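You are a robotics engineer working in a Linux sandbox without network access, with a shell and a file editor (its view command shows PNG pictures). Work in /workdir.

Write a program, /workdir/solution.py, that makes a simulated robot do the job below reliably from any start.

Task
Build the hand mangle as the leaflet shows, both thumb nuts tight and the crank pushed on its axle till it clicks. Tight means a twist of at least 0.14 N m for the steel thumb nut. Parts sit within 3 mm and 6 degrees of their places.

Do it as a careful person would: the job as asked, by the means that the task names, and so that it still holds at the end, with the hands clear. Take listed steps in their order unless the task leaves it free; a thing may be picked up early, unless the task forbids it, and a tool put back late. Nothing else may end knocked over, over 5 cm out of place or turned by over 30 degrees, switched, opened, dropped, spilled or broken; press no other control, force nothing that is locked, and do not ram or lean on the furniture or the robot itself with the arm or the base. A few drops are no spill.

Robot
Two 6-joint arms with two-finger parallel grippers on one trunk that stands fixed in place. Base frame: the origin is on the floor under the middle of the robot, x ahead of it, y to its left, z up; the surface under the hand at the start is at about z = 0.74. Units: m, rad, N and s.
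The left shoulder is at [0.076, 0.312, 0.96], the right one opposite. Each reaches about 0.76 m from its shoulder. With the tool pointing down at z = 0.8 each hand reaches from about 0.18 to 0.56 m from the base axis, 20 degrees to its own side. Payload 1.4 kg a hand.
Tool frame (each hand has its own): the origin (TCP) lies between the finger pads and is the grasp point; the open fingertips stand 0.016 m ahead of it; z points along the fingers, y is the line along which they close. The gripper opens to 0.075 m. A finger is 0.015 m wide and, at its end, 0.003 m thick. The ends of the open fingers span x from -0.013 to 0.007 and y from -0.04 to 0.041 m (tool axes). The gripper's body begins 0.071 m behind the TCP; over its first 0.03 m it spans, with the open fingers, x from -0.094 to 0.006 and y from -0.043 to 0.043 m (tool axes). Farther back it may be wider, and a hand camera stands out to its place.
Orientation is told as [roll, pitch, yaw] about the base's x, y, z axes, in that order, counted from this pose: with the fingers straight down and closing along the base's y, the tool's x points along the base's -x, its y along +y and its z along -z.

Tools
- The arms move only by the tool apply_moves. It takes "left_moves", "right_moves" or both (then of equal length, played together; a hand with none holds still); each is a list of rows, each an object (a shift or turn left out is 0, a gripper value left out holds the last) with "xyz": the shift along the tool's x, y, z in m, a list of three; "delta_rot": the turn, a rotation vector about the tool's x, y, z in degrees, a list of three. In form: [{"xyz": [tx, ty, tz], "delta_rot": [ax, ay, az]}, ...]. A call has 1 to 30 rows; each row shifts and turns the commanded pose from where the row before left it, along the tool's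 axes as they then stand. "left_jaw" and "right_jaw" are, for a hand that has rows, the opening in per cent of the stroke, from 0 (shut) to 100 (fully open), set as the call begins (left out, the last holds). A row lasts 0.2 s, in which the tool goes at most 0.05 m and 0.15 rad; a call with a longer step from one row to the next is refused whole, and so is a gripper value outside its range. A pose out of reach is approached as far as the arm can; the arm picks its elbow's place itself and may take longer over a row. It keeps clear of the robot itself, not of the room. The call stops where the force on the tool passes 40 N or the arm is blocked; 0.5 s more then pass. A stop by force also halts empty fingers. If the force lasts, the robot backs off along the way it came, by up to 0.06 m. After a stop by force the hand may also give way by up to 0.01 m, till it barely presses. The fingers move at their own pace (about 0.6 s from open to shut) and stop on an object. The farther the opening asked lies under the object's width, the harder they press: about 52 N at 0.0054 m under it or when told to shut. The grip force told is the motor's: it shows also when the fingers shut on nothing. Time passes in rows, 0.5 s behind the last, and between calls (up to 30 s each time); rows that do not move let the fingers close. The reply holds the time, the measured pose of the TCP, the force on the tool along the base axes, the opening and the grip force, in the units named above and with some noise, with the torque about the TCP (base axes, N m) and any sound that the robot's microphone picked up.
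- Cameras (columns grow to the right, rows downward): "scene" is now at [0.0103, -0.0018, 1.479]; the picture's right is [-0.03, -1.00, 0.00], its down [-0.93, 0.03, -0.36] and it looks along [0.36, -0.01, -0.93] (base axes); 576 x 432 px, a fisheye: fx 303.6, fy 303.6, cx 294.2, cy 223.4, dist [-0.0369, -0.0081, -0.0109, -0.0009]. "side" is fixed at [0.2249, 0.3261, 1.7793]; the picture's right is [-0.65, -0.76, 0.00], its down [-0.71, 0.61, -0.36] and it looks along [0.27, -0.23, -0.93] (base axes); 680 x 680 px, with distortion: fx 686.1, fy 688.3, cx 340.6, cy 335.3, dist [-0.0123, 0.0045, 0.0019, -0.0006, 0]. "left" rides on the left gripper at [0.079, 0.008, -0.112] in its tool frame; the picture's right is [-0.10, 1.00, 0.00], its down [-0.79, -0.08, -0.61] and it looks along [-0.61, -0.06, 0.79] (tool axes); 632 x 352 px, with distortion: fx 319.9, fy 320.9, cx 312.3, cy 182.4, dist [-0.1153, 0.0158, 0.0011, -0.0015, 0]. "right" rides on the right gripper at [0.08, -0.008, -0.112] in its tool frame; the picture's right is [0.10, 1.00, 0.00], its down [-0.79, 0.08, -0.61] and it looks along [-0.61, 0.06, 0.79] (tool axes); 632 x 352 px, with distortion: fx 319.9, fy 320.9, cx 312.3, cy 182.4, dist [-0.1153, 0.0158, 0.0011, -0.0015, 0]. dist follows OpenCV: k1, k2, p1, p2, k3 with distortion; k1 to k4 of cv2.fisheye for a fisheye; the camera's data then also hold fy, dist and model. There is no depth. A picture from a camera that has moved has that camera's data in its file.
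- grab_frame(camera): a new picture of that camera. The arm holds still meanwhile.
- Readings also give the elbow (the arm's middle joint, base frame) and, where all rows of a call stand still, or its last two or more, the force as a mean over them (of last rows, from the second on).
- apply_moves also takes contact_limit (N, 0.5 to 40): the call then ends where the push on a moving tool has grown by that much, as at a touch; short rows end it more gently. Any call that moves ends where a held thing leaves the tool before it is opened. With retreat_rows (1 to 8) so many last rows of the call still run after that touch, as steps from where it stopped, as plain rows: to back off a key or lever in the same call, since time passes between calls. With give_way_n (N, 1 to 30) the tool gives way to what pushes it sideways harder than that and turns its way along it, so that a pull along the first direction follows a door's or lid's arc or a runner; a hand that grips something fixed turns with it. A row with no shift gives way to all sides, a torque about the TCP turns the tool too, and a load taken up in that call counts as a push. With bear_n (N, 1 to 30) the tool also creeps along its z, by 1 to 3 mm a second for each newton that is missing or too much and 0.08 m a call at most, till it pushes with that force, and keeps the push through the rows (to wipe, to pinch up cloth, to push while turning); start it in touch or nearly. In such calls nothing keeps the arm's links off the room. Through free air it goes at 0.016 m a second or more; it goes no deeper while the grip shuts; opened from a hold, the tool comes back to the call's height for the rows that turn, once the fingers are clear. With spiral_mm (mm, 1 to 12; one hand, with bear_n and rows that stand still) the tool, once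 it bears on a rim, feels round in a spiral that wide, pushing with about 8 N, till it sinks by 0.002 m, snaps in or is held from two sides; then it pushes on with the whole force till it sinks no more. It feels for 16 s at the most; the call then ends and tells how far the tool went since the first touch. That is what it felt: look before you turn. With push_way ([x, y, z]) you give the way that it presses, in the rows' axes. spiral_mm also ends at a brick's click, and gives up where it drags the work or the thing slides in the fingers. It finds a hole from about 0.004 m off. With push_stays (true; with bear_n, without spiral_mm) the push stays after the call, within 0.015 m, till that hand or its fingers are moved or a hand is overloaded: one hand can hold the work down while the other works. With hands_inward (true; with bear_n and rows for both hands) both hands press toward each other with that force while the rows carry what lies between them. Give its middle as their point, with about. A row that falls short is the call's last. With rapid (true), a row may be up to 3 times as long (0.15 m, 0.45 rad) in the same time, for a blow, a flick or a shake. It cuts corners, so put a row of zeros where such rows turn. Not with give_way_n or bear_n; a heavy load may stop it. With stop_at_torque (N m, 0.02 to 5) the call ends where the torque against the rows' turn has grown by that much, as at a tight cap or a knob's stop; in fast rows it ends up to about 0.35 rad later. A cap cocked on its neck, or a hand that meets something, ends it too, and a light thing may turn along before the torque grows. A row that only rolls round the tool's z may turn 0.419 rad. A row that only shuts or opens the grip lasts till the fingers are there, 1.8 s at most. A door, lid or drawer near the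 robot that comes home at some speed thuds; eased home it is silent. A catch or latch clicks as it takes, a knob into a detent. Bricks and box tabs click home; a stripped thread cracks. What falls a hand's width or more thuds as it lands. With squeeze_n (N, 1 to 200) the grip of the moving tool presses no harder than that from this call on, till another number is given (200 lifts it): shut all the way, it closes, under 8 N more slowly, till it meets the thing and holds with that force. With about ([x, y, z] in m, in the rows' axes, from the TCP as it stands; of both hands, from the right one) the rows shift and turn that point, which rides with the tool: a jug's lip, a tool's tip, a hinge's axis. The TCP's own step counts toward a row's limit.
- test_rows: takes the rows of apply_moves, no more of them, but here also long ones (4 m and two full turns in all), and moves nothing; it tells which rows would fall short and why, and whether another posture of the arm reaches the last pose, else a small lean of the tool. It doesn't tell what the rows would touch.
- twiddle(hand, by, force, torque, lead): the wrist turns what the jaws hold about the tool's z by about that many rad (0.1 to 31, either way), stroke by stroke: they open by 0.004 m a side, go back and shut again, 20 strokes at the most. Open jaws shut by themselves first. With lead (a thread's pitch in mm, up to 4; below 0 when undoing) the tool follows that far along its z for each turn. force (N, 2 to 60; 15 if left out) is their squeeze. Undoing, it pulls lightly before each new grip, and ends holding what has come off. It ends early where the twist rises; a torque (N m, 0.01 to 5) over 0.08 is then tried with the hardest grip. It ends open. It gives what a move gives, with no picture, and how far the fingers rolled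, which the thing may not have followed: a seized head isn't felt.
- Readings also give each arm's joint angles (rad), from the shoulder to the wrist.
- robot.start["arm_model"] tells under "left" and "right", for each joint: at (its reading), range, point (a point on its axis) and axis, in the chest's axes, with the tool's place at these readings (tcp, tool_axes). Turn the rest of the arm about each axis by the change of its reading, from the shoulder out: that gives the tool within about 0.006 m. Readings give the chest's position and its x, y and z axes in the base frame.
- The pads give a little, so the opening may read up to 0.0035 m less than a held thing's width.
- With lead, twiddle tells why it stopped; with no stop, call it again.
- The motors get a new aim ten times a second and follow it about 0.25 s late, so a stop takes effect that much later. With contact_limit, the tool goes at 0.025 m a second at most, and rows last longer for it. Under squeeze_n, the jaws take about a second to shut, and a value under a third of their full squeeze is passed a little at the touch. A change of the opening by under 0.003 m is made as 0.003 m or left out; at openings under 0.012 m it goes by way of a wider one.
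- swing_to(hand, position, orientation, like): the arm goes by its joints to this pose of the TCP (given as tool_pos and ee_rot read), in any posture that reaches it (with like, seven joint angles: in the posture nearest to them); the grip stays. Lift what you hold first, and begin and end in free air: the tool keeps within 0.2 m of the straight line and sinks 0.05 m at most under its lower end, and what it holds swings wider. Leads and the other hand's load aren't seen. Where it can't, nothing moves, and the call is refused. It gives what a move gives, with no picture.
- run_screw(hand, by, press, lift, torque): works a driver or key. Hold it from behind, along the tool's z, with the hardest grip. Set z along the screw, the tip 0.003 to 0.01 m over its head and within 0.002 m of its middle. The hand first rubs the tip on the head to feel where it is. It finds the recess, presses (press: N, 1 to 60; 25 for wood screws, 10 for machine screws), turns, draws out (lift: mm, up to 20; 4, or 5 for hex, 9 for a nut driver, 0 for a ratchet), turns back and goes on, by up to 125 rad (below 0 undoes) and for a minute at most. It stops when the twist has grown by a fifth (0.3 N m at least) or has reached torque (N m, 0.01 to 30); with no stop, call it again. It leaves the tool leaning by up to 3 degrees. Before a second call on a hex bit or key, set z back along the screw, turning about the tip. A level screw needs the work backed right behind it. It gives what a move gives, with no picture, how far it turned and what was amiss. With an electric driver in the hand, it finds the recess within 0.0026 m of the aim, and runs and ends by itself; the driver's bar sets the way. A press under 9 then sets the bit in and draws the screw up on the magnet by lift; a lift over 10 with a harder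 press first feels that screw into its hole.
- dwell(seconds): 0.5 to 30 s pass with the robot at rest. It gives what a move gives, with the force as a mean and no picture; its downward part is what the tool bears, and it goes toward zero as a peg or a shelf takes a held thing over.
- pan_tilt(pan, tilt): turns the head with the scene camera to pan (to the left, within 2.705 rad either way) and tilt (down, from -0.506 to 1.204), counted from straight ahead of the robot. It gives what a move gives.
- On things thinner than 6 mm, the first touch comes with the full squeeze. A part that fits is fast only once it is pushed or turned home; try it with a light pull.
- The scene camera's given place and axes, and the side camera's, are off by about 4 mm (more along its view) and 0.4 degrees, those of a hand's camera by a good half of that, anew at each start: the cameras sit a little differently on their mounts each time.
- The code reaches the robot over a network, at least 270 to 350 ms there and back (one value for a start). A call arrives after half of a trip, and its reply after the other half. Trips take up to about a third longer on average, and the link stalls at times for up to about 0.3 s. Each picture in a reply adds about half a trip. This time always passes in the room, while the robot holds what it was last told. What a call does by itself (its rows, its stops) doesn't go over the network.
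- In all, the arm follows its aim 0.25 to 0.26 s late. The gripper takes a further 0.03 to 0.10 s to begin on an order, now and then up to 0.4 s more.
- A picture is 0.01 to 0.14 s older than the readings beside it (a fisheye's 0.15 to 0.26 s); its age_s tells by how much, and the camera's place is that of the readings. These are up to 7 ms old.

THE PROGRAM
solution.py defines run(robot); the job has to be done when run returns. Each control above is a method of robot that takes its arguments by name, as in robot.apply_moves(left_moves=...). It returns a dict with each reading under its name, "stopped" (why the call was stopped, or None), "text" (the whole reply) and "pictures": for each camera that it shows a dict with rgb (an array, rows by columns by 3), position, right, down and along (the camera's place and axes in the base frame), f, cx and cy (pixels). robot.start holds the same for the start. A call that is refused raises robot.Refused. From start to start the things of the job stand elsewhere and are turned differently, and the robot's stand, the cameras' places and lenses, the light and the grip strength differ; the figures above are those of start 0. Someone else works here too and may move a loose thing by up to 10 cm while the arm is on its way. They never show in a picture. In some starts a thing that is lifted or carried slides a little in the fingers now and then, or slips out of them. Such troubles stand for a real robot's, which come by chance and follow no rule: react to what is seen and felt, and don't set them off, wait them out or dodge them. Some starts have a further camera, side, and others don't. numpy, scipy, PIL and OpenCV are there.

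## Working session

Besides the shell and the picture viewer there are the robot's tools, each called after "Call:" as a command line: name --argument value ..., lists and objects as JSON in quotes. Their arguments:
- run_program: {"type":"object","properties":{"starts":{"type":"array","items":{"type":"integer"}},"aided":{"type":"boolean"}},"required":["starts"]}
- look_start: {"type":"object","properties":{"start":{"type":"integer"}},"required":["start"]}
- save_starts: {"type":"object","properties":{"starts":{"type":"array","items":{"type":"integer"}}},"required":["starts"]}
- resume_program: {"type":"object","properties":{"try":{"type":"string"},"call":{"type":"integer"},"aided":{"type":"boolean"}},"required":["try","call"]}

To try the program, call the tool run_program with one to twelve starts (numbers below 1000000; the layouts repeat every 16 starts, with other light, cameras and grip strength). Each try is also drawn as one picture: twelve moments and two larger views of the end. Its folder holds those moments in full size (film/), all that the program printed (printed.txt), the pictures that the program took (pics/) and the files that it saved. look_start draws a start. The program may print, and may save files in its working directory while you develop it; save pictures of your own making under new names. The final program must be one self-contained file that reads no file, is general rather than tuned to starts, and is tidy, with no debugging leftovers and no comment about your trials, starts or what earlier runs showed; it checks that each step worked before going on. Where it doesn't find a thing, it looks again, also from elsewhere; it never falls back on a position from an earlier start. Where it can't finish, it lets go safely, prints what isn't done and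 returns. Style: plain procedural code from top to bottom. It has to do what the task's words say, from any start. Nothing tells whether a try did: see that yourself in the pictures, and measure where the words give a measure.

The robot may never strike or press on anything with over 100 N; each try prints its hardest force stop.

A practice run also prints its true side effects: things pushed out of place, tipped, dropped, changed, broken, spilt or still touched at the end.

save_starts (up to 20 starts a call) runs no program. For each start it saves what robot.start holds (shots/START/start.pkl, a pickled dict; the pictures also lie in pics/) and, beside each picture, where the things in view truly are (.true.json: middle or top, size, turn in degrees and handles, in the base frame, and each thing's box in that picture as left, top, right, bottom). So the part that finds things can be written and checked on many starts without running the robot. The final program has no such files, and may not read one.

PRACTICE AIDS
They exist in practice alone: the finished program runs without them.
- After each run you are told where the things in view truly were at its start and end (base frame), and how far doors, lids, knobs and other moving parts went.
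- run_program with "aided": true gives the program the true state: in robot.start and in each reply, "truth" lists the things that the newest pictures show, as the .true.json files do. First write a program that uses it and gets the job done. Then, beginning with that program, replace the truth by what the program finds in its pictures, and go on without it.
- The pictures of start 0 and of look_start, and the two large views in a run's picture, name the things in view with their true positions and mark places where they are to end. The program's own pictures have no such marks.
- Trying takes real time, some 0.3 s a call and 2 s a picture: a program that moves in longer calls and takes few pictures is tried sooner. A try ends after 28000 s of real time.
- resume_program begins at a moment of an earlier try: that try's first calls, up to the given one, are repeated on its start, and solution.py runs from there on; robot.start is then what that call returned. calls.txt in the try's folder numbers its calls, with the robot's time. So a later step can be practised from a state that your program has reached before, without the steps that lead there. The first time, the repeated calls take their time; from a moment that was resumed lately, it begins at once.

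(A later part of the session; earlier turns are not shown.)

```bash
cd /workdir; cat src/h_handling.py src/g_start.py src/k_run.py
```

```text
# ---------------------------------------------------------------- taking hold and letting go

SQUEEZE = dict(buffer=5)
SLIDE = np.array([4, .5, 4, 40, 150, 40]) * 1e-3


def hover(robot, hand, T, width):
    """Brings the open fingers just before the tool pose T, and looks."""
    world['intent'] = hand, T
    q, room = joints(hand, T @ shift(np.outer([.05, .043, .036], -EZ)))
    travel(robot, hand, q[np.minimum(room, .03).argmax()])
    glide(robot, hand, run_up(hand, T @ at(z=-28), T[:3, 2], .012), **jaw(hand, width + OPEN_WIDER))
    look(robot, hand)


def come_to(robot, hand, name, plan):
    """Brings the open fingers round a thing. Tells whether the thing was there as planned."""
    planned, V = own_pose(name), shape_of(name)['V']
    hover(robot, hand, planned @ plan['take'], plan['width'])
    if name not in things:
        shun()
    if name not in things or np.linalg.norm(move(own_pose(name), V) - move(planned, V), axis=1).max() > .006:
        return False
    arrive(robot, hand, own_pose(name) @ plan['take'])
    return True


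def pick(robot, name, plan):
    """Grips a thing and lifts it. Tells whether it is held."""
    hand, arm = plan['hand'], arms[plan['hand']]
    if not come_to(robot, hand, name, plan):
        return False
    lying = own_pose(name) @ plan['take'] @ inv(plan['grasp'])
    set_jaws(robot, hand, 0, 10 if KINDS[name] in SQUEEZE else 6, strict=False, squeeze_n=SQUEEZE.get(KINDS[name], 200))
    album.clear()
    if not -.003 - .004 * (KINDS[name] in SQUEEZE) < arm['opening'] - plan['width'] < .002:
        if arm['opening'] < .002:
            world['misses'].append((KINDS[name], middle(name)))
        shun()
        let_go(robot, hand, plan['width'] + OPEN_WIDER)
        del things[name]
        return False
    # the pads centre the thing and square it up; along them it stays where it was
    off = untwist(inv(tool(hand)) @ lying @ plan['grasp']) * [1, 0, 1, 0, 1, 0]
    put(name, twist(off) @ inv(plan['grasp']), np.array([1, .6, 1, 15, 30, 15]) * 1e-3, hand)
    arm.update(grip=arm['opening'], origin=dict(plan, goal=tool(hand), rest=lying))
    withdraw(robot, hand, name, .035)
    return True


def let_go(robot, hand, opening):
    """Opens the fingers without a jerk and draws back along them until they are clear."""
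    play(robot, {hand: between([arms[hand]['aim'], relax(hand)], [.5, 1])}, strict=False)
    set_jaws(robot, hand, opening, strict=False)
    name = held(hand)
    if name:
        put(name, where(name), spread(2, 30))
    T = tool(hand) @ shift(np.outer([*np.arange(.035, .1, .01), .028, .02], -EZ))
    room = np.minimum(clearance(T, hand_balls(opening), obstacles(hand), .012), joints(hand, T)[1])
    straight(robot, hand, T[room.argmax()], .007)
    album.clear()


def check_grip(robot, name, eyes):
    """Looks at a held thing, which may have slid in the fingers. Tells whether it looks as it should."""
    arm = arms[things[name]['hand']]
    if arm['opening'] < .6 * arm['grip']:
        raise Stopped('slipped out')
    unsettle(name, np.array([1.2, .1, 1.2, 3, 20, 3]) * 1e-3)
    match, amount = confirm([look(robot, hand) for hand in eyes], name, SLIDE)
    return match > .25 or amount < 15


def carrying(name, poses, near, axis=None):
    """The tool pose, as like the one given as can be, that brings a held thing to one of the poses.
    The thing may be turned about its axis."""
    options = poses @ inv(own_pose(name))
    best = (options[:, :3, :3] * near[:3, :3]).sum((1, 2)).argmax()
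    if axis is None:
        return options[best]
    angle = untwist(near @ inv(options[best]))[3:] @ poses[best, :3, :3] @ axis
    return poses[best] @ turn(axis, angle) @ inv(own_pose(name))


def lay_down(robot, name, plan):
    """Sets a held thing down at its planned place."""
    hand, kind = plan['hand'], KINDS[name]
    poses = plan['goal'] @ inv(plan['grasp']) @ SYMMETRY[kind]
    world['intent'] = hand, plan['goal']
    travel(robot, hand, joints(hand, at(z=35) @ carrying(name, poses, plan['goal'], AXIS.get(kind)))[0])
    check_grip(robot, name, [hand])
    T = carrying(name, poses, plan['goal'], AXIS.get(kind))
    glide(robot, hand, run_up(hand, at(z=9) @ T, -EZ, .012))
    straight(robot, hand, at(z=-1.5) @ T, .003)
    if miss(hand, T, PINCH_AT * EZ)[2] > .004 + shape_of(name)['radius'] / 10:
        raise Stopped('does not come down')
    off = untwist(where(name) @ inv(T @ own_pose(name)))[5] * EZ
    there = about(middle(name), spin(off)) @ shift((middle(name) - move(T @ own_pose(name), shape_of(name)['mid'])) * [1, 1, 0])
    openings = np.minimum(plan['width'] + OPEN_WIDER + np.array([.016, .008, 0]), .075)
    let_go(robot, hand, max(openings, key=lambda opening: clearance(at(z=3) @ T, finger_balls(opening), obstacles(hand), .002)))
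    put(name, there @ plan['rest'], spread(2, 2 / shape_of(name)['radius']) * ON_FLAT)
    look(robot, hand)


def restage(robot, name, step, later=None):
    """Lays a thing down anew, better for the step. Tells whether there was a way to."""
    plan = staging_plan(name, step, later)
    if plan and pick(robot, name, plan):
        lay_down(robot, name, plan)
        world['staged'].append(plan['label'])
    return plan is not None


def free_hands(robot, anywhere):
    """After a stop: draws the hands back, and lays down what one still holds, at need anywhere."""
    note(robot.dwell(seconds=.6))
    album.clear()
    for hand in sorted(SIDE, key=lambda hand: bool(held(hand))):
        arm, name = arms[hand], held(hand)
        if name and arm['opening'] < .6 * arm['grip']:
            world['last'][name] = grounded(KINDS[name], where(name))
            del things[name]
        elif name and anywhere:
            T = shift(np.outer(np.arange(0, .4, .003), -EZ)) @ tool(hand)
            straight(robot, hand, T[np.argmax(clearance(T, laden_balls(hand), obstacles(hand)) < .003)])
            let_go(robot, hand, arm['opening'] + OPEN_WIDER)
        elif name:
            withdraw(robot, hand, name)
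            lay_down(robot, name, putting_plan(name))
        elif arm['adrift'] or arm['busy']:
            let_go(robot, hand, arm['opening'] + RELEASE_WIDER)
        arm['busy'] = False


def withdraw(robot, hand, name, least=.01):
    """Takes a held thing straight out of the guides that it may be in."""
    back = -way_in(KINDS[name]) if middle(name)[2] > .04 else EZ
    lifts = np.arange(least, .17, .01)
    gaps = clearance(shift(np.outer(lifts, back)) @ where(name), balls(SKIN[KINDS[name]], 0), surroundings([name]))
    straight(robot, hand, shift(back * lifts[np.argmax(gaps > .008)]) @ tool(hand), .008)


# ---------------------------------------------------------------- moving the board

def drag_board(robot, goal, tolerance):
    """Moves the board by its jigs until the robot stands at goal on it. Tells whether it got there."""
    for hand, arm in arms.items():
        plan = handle_plan(hand, stand() @ inv(goal))
        if plan['score'] < 0:
            raise Stopped('no room to take hold of the board')
        hover(robot, hand, plan['take'], plan['width'])
        arrive(robot, hand, at(z=-1.5) @ plan['take'])
        arm['busy'] = True
        set_jaws(robot, hand, 0, 4, squeeze_n=200)
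        if abs(arm['opening'] - plan['width']) > .0045:
            raise Stopped('no hold on the board')
    grips, pulls = {hand: tool(hand) for hand in SIDE}, dict.fromkeys(SIDE, 5.)
    for _ in range(30):
        if board_error(goal) < tolerance or any(arm['opening'] < .02 for arm in arms.values()):
            break
        haul(robot, grips, twist(untwist(stand() @ inv(goal)) * min(1, .015 / board_error(goal)) * [1, 1, 0, 0, 0, 1]), pulls)
    play(robot, {hand: between([arms[hand]['aim'], relax(hand)], [.25, .5, .75, 1]) for hand in SIDE}, strict=False)
    follow_board(grips)
    world['failed'].clear()
    for hand, arm in arms.items():
        let_go(robot, hand, arm['opening'] + OPEN_WIDER)
    for hand, arm in arms.items():
        arm['busy'] = False
        look(robot, hand)
    return board_error(goal) < 2 * tolerance


def haul(robot, grips, step, pulls):
    """Moves the gripped board by one step, learning the pull that this takes. Pulling upward too eases the friction."""
    ways = {hand: unit((step @ T - T)[:3, 3]) for hand, T in grips.items()}
    play_together(robot, {hand: pushing(hand, step @ grips[hand], pulls[hand] * ways[hand] + (pulls[hand] + 2) * EZ, PINCH_AT * EZ, .004)
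                          for hand in SIDE})
    for hand in SIDE:
        pulls[hand] = np.clip(pulls[hand] - 80 * miss(hand, step @ grips[hand], PINCH_AT * EZ) @ ways[hand], 0, 13)
    follow_board(grips)


def follow_board(grips):
    """Reckons where the board is from the two hands that hold it."""
    holds, tips = (move(np.array(poses), PINCH_AT * EZ) * [1, 1, 0] for poses in ([*grips.values()], [tool(hand) for hand in SIDE]))
    swing = about(holds.mean(0), bend(unit(holds[1] - holds[0]), unit(tips[1] - tips[0])))
    world['stand'] = inv(shift((tips - holds).mean(0)) @ swing) @ stand()
    world['X'][SLOT['stand']] = 0
    loosen('stand', np.array([1.5, 1.5, 0, 0, 0, 4]) * 1e-3)


def board_error(goal):
    """How far the mangle's base is from where it would be with the robot standing at goal."""
    ends = np.array([[0, .13, 0], [0, -.13, 0]])
    return np.linalg.norm((move(stand() @ inv(goal), ends) - ends)[:, :2], axis=1).max()


# ---------------------------------------------------------------- finding the kit

JIG_PLACES = dict(
    frame_1=at(FRAME_JIGS[0], 195) @ turn(EZ, np.pi / 2), frame_2=at(FRAME_JIGS[1], 195) @ turn(EZ, np.pi / 2),
    lower_roller=at(-65, ROLLER_JIGS[0], 17) @ turn(EZ, -np.pi / 2), upper_roller=at(-65, ROLLER_JIGS[1], 17) @ turn(EZ, -np.pi / 2),
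    bar=at(*BAR_JIG, 8))


def find_board(robot):
    """Finds the board with the head camera."""
    for tilt in (1.1, .95, 1.2):
        note(robot.pan_tilt(pan=0, tilt=tilt))
        note(robot.dwell(seconds=.5))
        pic = take_picture(robot, 'scene')
        forget('head', spread(4, 8))
        forget('stand', np.array([60, 80, 4, .1, .1, 100]) * 1e-3)
        put('base', at(), spread(.01, .01))
        for name, T in JIG_PLACES.items():
            put(name, T, spread(1, 15) * ON_FLAT)
        if digest(pic, 20000)['match'] > .35:
            return True
    return False


SURVEY = np.array([(x, y, 0) for x, y in ((-60, 140), (-110, 290), (-245, 310), (-245, 170), (-245, 20), (-70, -130), (-245, -130),
                                          (-245, -270), (-245, -390), (-100, -385), (30, -400), (70, -260))]) * MM


def survey(robot):
    """Looks over the whole board, left hand first."""
    for target in SURVEY:
        view(robot, target, .22 if target[0] < -.1 else .26, ['left' if target[1] > -.05 else 'right'])
    return True


def find(robot, name):
    """Looks round until a thing is found, beginning where it was last."""
    beside = np.array([[-.1, .43, 0], [-.1, -.47, 0], [.11, -.4, 0], [.09, .2, 0], [.09, -.1, 0]])
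    targets = np.vstack([SURVEY, move(table(), beside)])
    if name in world['last']:
        last = move(world['last'][name], shape_of(name)['mid'])
        targets = np.vstack([[last] * 2, targets[np.argsort(np.linalg.norm(targets - last, axis=1))]])
    for count, target in enumerate([*targets, *targets]):
        askew = .6 * (-1) ** (count + count // len(targets))
        vote = discover(name, album)
        if .05 < vote < .7:
            place = middle(name)
            del things[name]
            view(robot, place, .19 + SHAPES[KINDS[name]]['radius'] / 2, askew=askew)
            vote = discover(name, album)
        if vote > (.35 if count < len(targets) else .2):
            return True
        things.pop(name, None)
        view(robot, target, .24, askew=askew)
    return False


def find_all(robot):
    """Finds the things whose place is not known, the large ones first. Tells whether all are found."""
    return all([name in things or find(robot, name) for name in sorted(KINDS, key=lambda name: -shape_of(name)['radius'])])


# ---------------------------------------------------------------- the job

WORK = inv(at(420, 28, 751) @ turn(EZ, -6 * DEG))  # where the robot stands on the board while it builds
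PATIENCE = 1200  # how long one step is tried, in s


def clear_away(robot):
    for hand in SIDE:
        park(robot, hand)
    return True


def prepare(robot):
    """Finds the kit, lays the parts so that they ride along, and draws the board within reach. Returns what failed."""
    play(robot, {hand: between([arm['q'], raised(arm['q'], .1), park_pose(hand)], np.r_[.5, np.linspace(1, 2, 14), 2, 2])
                 for hand, arm in arms.items()})
    if not find_board(robot):
        return 'the work board was not found'
    persist(robot, 2, survey)
    for _ in range(2):
        persist(robot, 2, find_all)
        for name in sorted(loose(), key=lambda name: -shape_of(name)['radius']):
            persist(robot, 6, gather, name, stand() @ inv(WORK))
    if len(things) < len(KINDS):
        return 'not all parts were found'
    world['home'] = stand()
    if not persist(robot, 3, drag_board, WORK, .006):
        return 'the work board could not be drawn within reach'


def next_job():
    """The first thing of the leaflet that is not done: its words, its action and that action's arguments."""
    for step, (kind, seat) in enumerate(SEATS):
        for name in built_in() if kind == 'apron' else []:
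            if KINDS[name] == 'nut' and name not in world['tight']:
                return 'tightening the thumb nut', tighten, name
        if not filling(step):
            return 'putting in the ' + kind.replace('_', ' '), try_step, step
    return None if world['clicks'] else ('pressing the crank home', press_crank)


def build(robot):
    """Follows the leaflet. Returns what failed."""
    tries = collections.defaultdict(list)
    while job := next_job():
        tries[job].append(world['time'])
        if len(tries[job]) > 14 or world['time'] > tries[job][0] + PATIENCE:
            return job[0] + ' failed; the steps after it are not done'
        if job[1] is try_step and len(tries[job]) in (5, 9):
            persist(robot, 2, check_below, job[2])
        else:
            persist(robot, 1, *job[1:])


def run(robot):
    begin(robot.start)
    failed = prepare(robot) or build(robot)
    if world['home'] is not None and not persist(robot, 3, drag_board, at(x=8) @ world['home'], .012):
        print('The work board is not back in its place.')
    persist(robot, 3, clear_away)
    print(f'Not done: {failed}.' if failed else 'The mangle is built.')
```

```bash
cd /workdir; cat src/e_moving.py
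```

```text
# ---------------------------------------------------------------- keeping clear

def balls(points, radius):
    points = np.reshape(points, (-1, 3))
    return np.c_[points, np.full(len(points), radius * MM)]


BODY_BALLS = np.vstack([
    balls(grid(np.linspace(-84, -3, 6), np.linspace(-35, 35, 6), [-77]) * MM, 12),
    balls(grid([-72, -44, -16], [-22, 0, 22], [-98]) * MM, 24), balls(grid([-44], [0], [-125]) * MM, 38),
    balls(grid([-44], [0], [-165, -220]) * MM, 54), balls(grid(np.arange(0, 70, 16), [0], [-122]) * MM, 17),
    balls(grid([82], [0], [-120]) * MM, 25)])
FINGER_BALLS = {s: np.vstack([balls(skin(FINGERS[s]['pieces'][:1], 4.5), 0), balls(skin(FINGERS[s]['pieces'][1:], 11), 1)])
                for s in BOTH}


def finger_balls(opening):
    return np.vstack([FINGER_BALLS[s] + [0, s * opening / 2, 0, 0] for s in BOTH])


def hand_balls(opening):
    return np.vstack([BODY_BALLS, finger_balls(opening)])


def laden_balls(hand):
    name, B = held(hand), hand_balls(arms[hand]['opening'])
    return np.vstack([B, balls(move(own_pose(name), SKIN[KINDS[name]]), 0)]) if name else B


def finger_bodies(opening, T=at()):
    return [(FINGERS[s], T @ shift(EY * s * opening / 2)) for s in BOTH]


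def arm_bodies(hand, q=None):
    """An arm's shapes, posed on the board."""
    T, elbow = tool(hand, q), chain(hand, arms[hand]['q'] if q is None else q)[0]
    return [(PALM, T), (WRIST, T), (FOREARM, stand() @ elbow), *finger_bodies(arms[hand]['opening'], T)]


def arm_zone(hand, q=None):
    """The room that the other arm has to leave to this one."""
    return [(HAND_ZONE, tool(hand, q)), arm_bodies(hand, q)[2]]


def obstacles(hand):
    """All that a hand has to keep clear of, but the other arm."""
    posed = dict(room=(ROOM, table()), trunk=(TRUNK, stand()), board=(SHAPES['board'], at()))
    posed.update({name: (bulk_of(name), where(name)) for name, thing in things.items() if thing['hand'] != hand})
    if len(things) < len(KINDS):
        posed.update({name: (bulk_of(name), T) for name, T in lost().items()}, unknown=(UNKNOWN, at()))
    return list(posed.values())


def clearance(T, B, posed, far=.03):
    """For each pose T: the gap between the balls B, carried by it, and the posed shapes (at most far)."""
    if np.size(T) / 16 * len(B) > 3e5:
        halves = np.array_split(np.reshape(T, (-1, 4, 4)), 2)
        return np.concatenate([clearance(half, B, posed, far) for half in halves]).reshape(np.shape(T)[:-2])
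    P = np.ascontiguousarray(move(np.reshape(T, (-1, 4, 4)), B[:, :3]).reshape(-1, 3).T, np.float32)
    radius = np.tile(B[:, 3], len(P.T) // len(B)).astype(np.float32)
    gap = np.full(len(radius), far)

    def near(i, V):
        low, high = V.min(0) - far, V.max(0) + far
        for k in (2, 1, 0):
            i = i[np.abs(P[k, i] - (low[k] + high[k]) / 2) < (high[k] - low[k]) / 2 + radius[i]]
        return i

    everywhere = np.arange(len(radius))
    for body, M in posed:
        some = near(everywhere, move(M, body['V']))
        for c in body['pieces'] if len(some) else ():
            i = near(some, move(M, c['V']))
            gap[i] = np.minimum(gap[i], outside([c], move(inv(M), P[:, i].T)) - radius[i])
    return gap.reshape(np.shape(T)[:-2] + (len(B),)).min(-1)


def luck(hand, T):
    """For tool poses: 1, but less near those at which something has gone wrong before."""
    factor = np.ones(T.shape[:-2])
    for F in [F for failed, F in world['failed'] if failed == hand]:
        apart = np.linalg.norm((T - F)[..., :3, 3], axis=-1) / .05 + np.linalg.norm((T - F)[..., :3, :3], axis=(-2, -1)) / .6
        factor *= 1 - .8 * np.exp(-apart ** 2)
    return factor


def shun():
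    """Remembers that something went wrong at the tool pose that was last aimed for."""
    world['failed'] += [world['intent']] if world['intent'] else []
    world['intent'] = None


# ---------------------------------------------------------------- moving the arms
# The joints are soft and have friction, so each trails its command by a lag that depends on the way it last moved.

WIND_UP = np.array([8, 20, 20, 14, 10, 10]) * 1e-3
WEIGHTS = dict(frame=1.7, lower_roller=3.3, upper_roller=3.4, bar=1.)


class Stopped(Exception):
    """A move ended early."""


TROUBLES = Stopped, LookupError, ValueError  # the latter two: a thing was lost from sight, or no way was found


def note(reply):
    for hand, arm in arms.items():
        arm.update(q=inverse(hand, read_tool(reply, hand))[0], opening=reply[hand + '_opening'])
    world['time'] = reply['time']
    world['clicks'] += any(sound in str(reply.get('heard')) for sound in ('click', 'snap'))
    return reply


def strides(hand, path):
    T = forward(hand, path)
    return untwist(inv(T[:-1]) @ T[1:])


def lengths(steps, shift_per_row, turn_per_row):
    return np.maximum(np.linalg.norm(steps[:, :3], axis=1) / shift_per_row, np.linalg.norm(steps[:, 3:], axis=1) / turn_per_row)


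def between(path, s):
    return np.array([np.interp(s, np.arange(len(path)), column) for column in np.transpose(path)]).T


def rows_along(hand, path):
    """Rows that take the command along a path. The robot rounds each row, and the next one makes up for that."""
    T, rows = forward(hand, arms[hand]['aim']), []
    for goal in forward(hand, path):
        x = untwist(inv(T) @ goal)
        xyz, degrees = x[:3].round(4), (x[3:] / DEG).round(2)
        rows.append(dict(xyz=xyz.tolist(), delta_rot=degrees.tolist()))
        T = T @ twist(np.r_[xyz, degrees * DEG])
    arms[hand]['aim'] = inverse(hand, T)[0]
    return rows


def play(robot, aims, strict=True, **options):
    """Commands joint angles, a row at a time; aims holds a path for each hand that moves.
    Unless strict, the move may end where the robot holds the arm back from itself."""
    paths = {hand: np.vstack([arms[hand]['aim'], np.clip(path, Q_LOW + .005, Q_HIGH - .005)]) for hand, path in aims.items()}
    cuts = np.max([lengths(strides(hand, path), .045, .14) for hand, path in paths.items()], axis=0).astype(int) + 1
    s = np.cumsum(np.repeat(1 / cuts, cuts))
    for first in range(0, len(s), 30):
        rows = {hand + '_moves': rows_along(hand, between(path, s[first:first + 30])) for hand, path in paths.items()}
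        reply = note(robot.apply_moves(**rows, **options))
        if reply['stopped'] or 'out of reach' in reply['text']:
            for hand in aims:
                lose_aim(hand)
            if reply['stopped'] or strict:
                raise Stopped(reply['stopped'] or 'held back')
            break
    return reply


def play_together(robot, paths):
    count = max(len(path) for path in paths.values())
    return play(robot, {hand: between(path, np.linspace(0, len(path) - 1, count)) for hand, path in paths.items()})


def relax(hand):
    """The command under which the arm stays where it is without pressing on anything."""
    return arms[hand]['q'] - arms[hand]['lag'].mean(0)


def burden(hand, q):
    """What to add to the command for the arm to bear the thing that it holds."""
    name = held(hand)
    if not name:
        return 0
    return jacobian(hand, q, move(own_pose(name), shape_of(name)['mid']))[..., 2, :] * WEIGHTS.get(KINDS[name], .4) / STIFFNESS


def lose_aim(hand):
    arms[hand].update(aim=relax(hand) + burden(hand, arms[hand]['q']), adrift=True)


def regain_aim(robot, hand):
    """After a call that moved the command by itself, sets it anew. The hand has to be in free air."""
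    arm = arms[hand]
    if arm['adrift']:
        T = forward(hand, arm['aim'])
        with contextlib.suppress(robot.Refused):
            note(robot.swing_to(hand=hand, position=T[:3, 3].tolist(), like=np.insert(arm['aim'], 2, 0).tolist(),
                                orientation=Rotation.from_matrix((T @ DOWN)[:3, :3]).as_euler('xyz').tolist()))
            arm['adrift'] = False


def paced(hand, corners, speed=.03):
    """Rows along straight lines in the joints, with a gentle start and end; speed is in m a row."""
    dense = between(corners, np.linspace(0, len(corners) - 1, 20 * len(corners) - 19))
    s = np.r_[0, np.cumsum(lengths(strides(hand, dense), speed, speed * 4.2) + 1e-9)]
    count = int(s[-1]) + 2
    pace = np.cumsum(np.minimum(np.minimum(np.arange(count), np.arange(count)[::-1]) + 1, 2))
    return between(dense, np.interp(pace / pace[-1] * s[-1], s, np.arange(len(dense))))


def ahead_of(hand, path):
    """The commands under which the readings follow the path; also each joint's last way and how far it went so."""
    arm = arms[hand]
    way = (arm['aim'] > relax(hand) + burden(hand, arm['q'])).astype(int)
    turned_at, extreme, aims = arm['q'].copy(), arm['q'].copy(), []
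    for q in path:
        onward = (q - extreme) * (2 * way - 1)
        turning = onward < -1e-3
        way = np.where(turning, 1 - way, way)
        turned_at, extreme = np.where(turning, extreme, turned_at), np.where(turning | (onward > 0), q, extreme)
        aims.append(q - arm['lag'][way, np.arange(6)])
    return np.array(aims) + burden(hand, path), way, np.abs(extreme - turned_at)


def glide(robot, hand, path, **options):
    """Leads the readings along a path through free air, and learns the joints' lag from that."""
    arm = arms[hand]
    if (np.minimum(path - Q_LOW, Q_HIGH - path) < -.04).any():
        raise Stopped('out of reach')
    aims, way, run = ahead_of(hand, path)
    play(robot, {hand: np.vstack([aims, aims[-1]])}, **options)
    if np.abs(arm['q'] - path[-1]).max() > .08:
        lose_aim(hand)
        raise Stopped('off course')
    j = np.flatnonzero(run > .7 * WIND_UP)
    usual = USUAL_LAG[way[j], j]
    arm['lag'][way[j], j] = np.clip((arm['q'] - arm['aim'] + burden(hand, arm['q']))[j], usual - .03, usual + .03)


def line(hand, start, end, step):
    """The joints' rows for a straight move of the tool."""
    x = untwist(inv(start) @ end)
    count = int(lengths(x[None], step, step * 6)[0]) + 1
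    return joints(hand, start @ twist(np.outer(np.arange(1, count + 1) / count, x)))[0]


def run_up(hand, T, way, run):
    """A path that ends with a straight run to T along the way, and in which every joint arrives with its known lag."""
    start = shift(-way * run) @ T
    first, second, last = joints(hand, np.array([shift(-way * .009) @ start, start, T]))[0]
    sense = np.where(last - second > -1e-3, 1, -1)
    wound = second - sense * np.maximum(sense * (second - first), WIND_UP - np.abs(last - second))
    return np.vstack([paced(hand, [arms[hand]['q'], wound], .012), between([wound, second], [.33, .67, 1]),
                      line(hand, start, T, max(.003, run / 6))])


def raised(q, angle):
    """The arm lifted at the shoulder and, if it is folded, at the elbow; the tool still points about the same way."""
    elbow = np.clip(q[2] - 1.7, 0, .8)
    return np.clip(q + angle * np.array([0, -1, -elbow, 1 + elbow, 0, 0]), Q_LOW + .05, Q_HIGH - .05)


def sampled(hand, corners, step):
    """Joint angles along straight lines in the joints, the tool going about step from one to the next."""
    dense = between(corners, np.linspace(0, len(corners) - 1, 20 * len(corners) - 19))
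    s = np.r_[0, np.cumsum(lengths(strides(hand, dense), step, step * 8) + 1e-9)]
    return between(dense, np.interp(np.linspace(0, s[-1], int(s[-1]) + 3), s, np.arange(len(dense))))


def way_costs(hand, ways, step):
    """What each way costs, by its length and by how near it comes to anything."""
    runs, B = [sampled(hand, way, step) for way in ways], laden_balls(hand)
    T = tool(hand, np.vstack(runs))
    gaps = clearance(T, np.vstack([B[:len(BODY_BALLS)], B[len(BODY_BALLS)::2]]), obstacles(hand) + arm_zone(OTHER[hand]))
    return np.array([step * (1 + 2 * (np.maximum(.028 - gap, 0) / .01) ** 2).sum() + max(min(gap[0], gap[-1], .012) - gap.min(), 0) / .004
                     for gap in np.split(gaps, np.cumsum([len(run) for run in runs])[:-1])])


def route(hand, goal):
    """Corners of the cheapest clear way in the joints from here to the goal."""
    q, lifts = arms[hand]['q'], np.array([0, .08, .17, .28, .42, .6])
    ways = np.array([[q, raised(q, a), raised(goal, b), goal] for a, b in grid(lifts, lifts) if abs(a - b) < .45])
    ways = ways[np.argsort(way_costs(hand, ways, .04))[:6]]
    return ways[way_costs(hand, ways, .008).argmin()]


def park_pose(hand):
    return inverse(hand, at(300, 520 * SIDE[hand], 1010) @ turn(EZ, .6 * SIDE[hand]) @ turn(EY, -.3) @ DOWN)[0]


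def park(robot, hand):
    if np.abs(arms[hand]['q'] - park_pose(hand)).max() > .2:
        regain_aim(robot, hand)
        glide(robot, hand, paced(hand, route(hand, park_pose(hand))))


def travel(robot, hand, goal):
    """Takes a hand to the joint angles goal. The other one makes way, unless it is at work."""
    if not arms[OTHER[hand]]['busy'] and not held(OTHER[hand]):
        park(robot, OTHER[hand])
    regain_aim(robot, hand)
    glide(robot, hand, paced(hand, route(hand, goal)))
    if np.abs(arms[hand]['lag'] - USUAL_LAG).max() > .014:  # the command may not be where it is thought to be
        arms[hand]['lag'] = USUAL_LAG.copy()
        lose_aim(hand)
    regain_aim(robot, hand)


def jaw(hand, opening):
    return {hand + '_jaw': float(np.clip(opening / .075, 0, 1) * 100)}


def set_jaws(robot, hand, opening, rows=2, **options):
    return play(robot, {hand: [arms[hand]['aim']] * rows}, **jaw(hand, opening), **options)


def straight(robot, hand, T, step=.012):
    """Moves the tool straight toward T, as far as the arm can."""
    aims = ahead_of(hand, line(hand, tool(hand), T, step))[0]
    play(robot, {hand: np.vstack([aims, aims[-1]])}, strict=False)


def miss(hand, T, point=(0, 0, 0)):
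    """How far a point of the tool is from where it would be at the tool pose T."""
    return move(tool(hand), point) - move(T, point)


def arrive(robot, hand, T):
    """Comes to T along the fingers, and does so again while the readings show the fingertips beside it."""
    for _ in range(3):
        glide(robot, hand, run_up(hand, T, T[:3, 2], .02))
        if np.linalg.norm(np.cross(miss(hand, T, .01 * EZ), T[:3, 2])) < .0015:
            break


def pressing(hand, q, force, point=(0, 0, 0)):
    """What to add to the command at the joint angles q for a point of the tool to press with a force (board's axes)."""
    return force @ stand()[:3, :3] @ jacobian(hand, q, point)[..., :3, :] / STIFFNESS


def pushing(hand, T, force, point=(0, 0, 0), step=.005):
    """The commands for a straight move to T at whose end a point of the tool presses with a force."""
    aims = ahead_of(hand, line(hand, tool(hand), T, step))[0]
    aims = aims[np.minimum(np.arange(max(len(aims), 4) + 1), len(aims) - 1)] + pressing(hand, arms[hand]['q'], force, point)
    return aims + np.outer([.75, .5, .25] + [0] * (len(aims) - 3), arms[hand]['aim'] - aims[0])


# ---------------------------------------------------------------- looking from somewhere

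def viewpoints(hand, target, distance, posed):
    """Places from which a hand's camera has a point in the part of its picture that the fingers leave free.
    Returns their tool poses and joint angles, how well each can be taken, and bearing, elevation, distance and pan."""
    toward = target - move(stand(), [.06, .3 * SIDE[hand], .96])
    looks = grid(np.arange(-80, 81, 20) * DEG, np.array([15, 28, 41, 55, 70]) * DEG, [.85, 1, 1.25], np.array([0, -22, 22]) * DEG)
    aside, elevation, far, pan = looks.T
    sight = turn(EZ, np.arctan2(toward[1], toward[0]) + aside) @ turn(EY, elevation) @ pose(np.array([[0, 0, 1], [1, 0, 0], [0, 1, 0]]))
    T = shift(target) @ sight @ shift(np.outer(-far * distance, EZ)) @ turn(EY, pan) @ turn(EX, -15 * DEG) @ inv(arms[hand]['eye'])
    q, room = joints(hand, T, False)
    near = np.argsort(-room)[:max((room > .05).sum(), 10)]
    gap = clearance(T[near], np.vstack([hand_balls(arms[hand]['opening']), finger_balls(0)]), posed)
    worth = (30 * np.minimum(room[near] - .15, 0) + 300 * (gap - .03) - 50 * ((room[near] < .05) | (gap < .012)) -
             10 * np.maximum(q[near, 0] - .8, 0) + 8 * (luck(hand, T[near]) - 1))
    return T[near], q[near], worth - .1 * np.abs(q[near] - arms[hand]['q']).sum(1), looks[near]


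def look_from(robot, hand, q):
    """Takes an empty hand to the joint angles q and shuts the fingers, which then hide least, once they have been sighted."""
    world['intent'] = hand, tool(hand, q)
    travel(robot, hand, q)
    opening = 0 if arms[hand]['sighted'] else .075
    if abs(arms[hand]['opening'] - opening) > .01:
        set_jaws(robot, hand, opening, 4)


def view(robot, target, distance=.25, hands=tuple(SIDE), askew=0):
    """Looks at a point from a good place; askew (rad) asks for a view more from one side."""
    best = []
    for hand in hands:
        T, q, worth, looks = viewpoints(hand, target, distance, obstacles(hand))
        aside, elevation, far, pan = looks.T
        rays = target + unit((T @ arms[hand]['eye'])[:, :3, 3] - target)[:, None] * np.arange(.05, .2, .01)[:, None]
        score = (worth + 80 * clearance(shift(rays), balls(np.zeros(3), 0), obstacles(hand), .012).min(1) -
                 (aside - askew) ** 2 - 3 * (elevation - 55 * DEG) ** 2 - 8 * (far - 1) ** 2 - 4 * pan ** 2 -
                 2 * np.linalg.norm(target - move(stand(), [.06, .3 * SIDE[hand], .75])))
        best.append((score.max(), hand, q[score.argmax()]))
    score, hand, q = max(best, key=lambda option: option[0])
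    look_from(robot, hand, q)
    return look(robot, hand)


def imagined(hand, T):
    """Stands in for the picture that a hand would take with its tool at T."""
    view = T @ arms[hand]['eye']
    return dict(arms[hand]['lens'], hand=hand, view=view, up=view[2, :3], other_arm=arm_bodies(OTHER[hand]),
                opening=arms[hand]['opening'] if held(hand) else 0)


def telling_points(name):
    """The points of a thing whose places matter: of a round one, those on its axis."""
    V, axis = shape_of(name)['V'], AXIS.get(KINDS[name])
    return V if axis is None else np.outer(V @ axis, axis)


def vantage(hand, name, target, known, posed):
    """Where a hand's camera adds most to what is known of a thing's twist: that view's score, and the joint angles."""
    T, q, worth, looks = viewpoints(hand, target, .22 + shape_of(name)['radius'] / 3, posed)
    V = telling_points(name)
    A = np.concatenate([np.broadcast_to(np.eye(3), (len(V), 3, 3)), np.cross(np.eye(3)[:, None], V).transpose(1, 2, 0)], 2)
    lever, prior = np.einsum('nij,nik->jk', A, A) / len(V), np.diag(spread(4, 100) ** -2.)
    chosen = peaks(worth - 3 * looks[:, 2], looks * [1, 1, 0, 1], .3, 40)
    doubts = [np.trace(np.linalg.solve(prior + (known + insight(imagined(hand, T[i]), name)) / 4, lever)) for i in chosen]
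    score = .3 * worth[chosen] - np.log(doubts)
    return score.max(), q[chosen[score.argmax()]]
```

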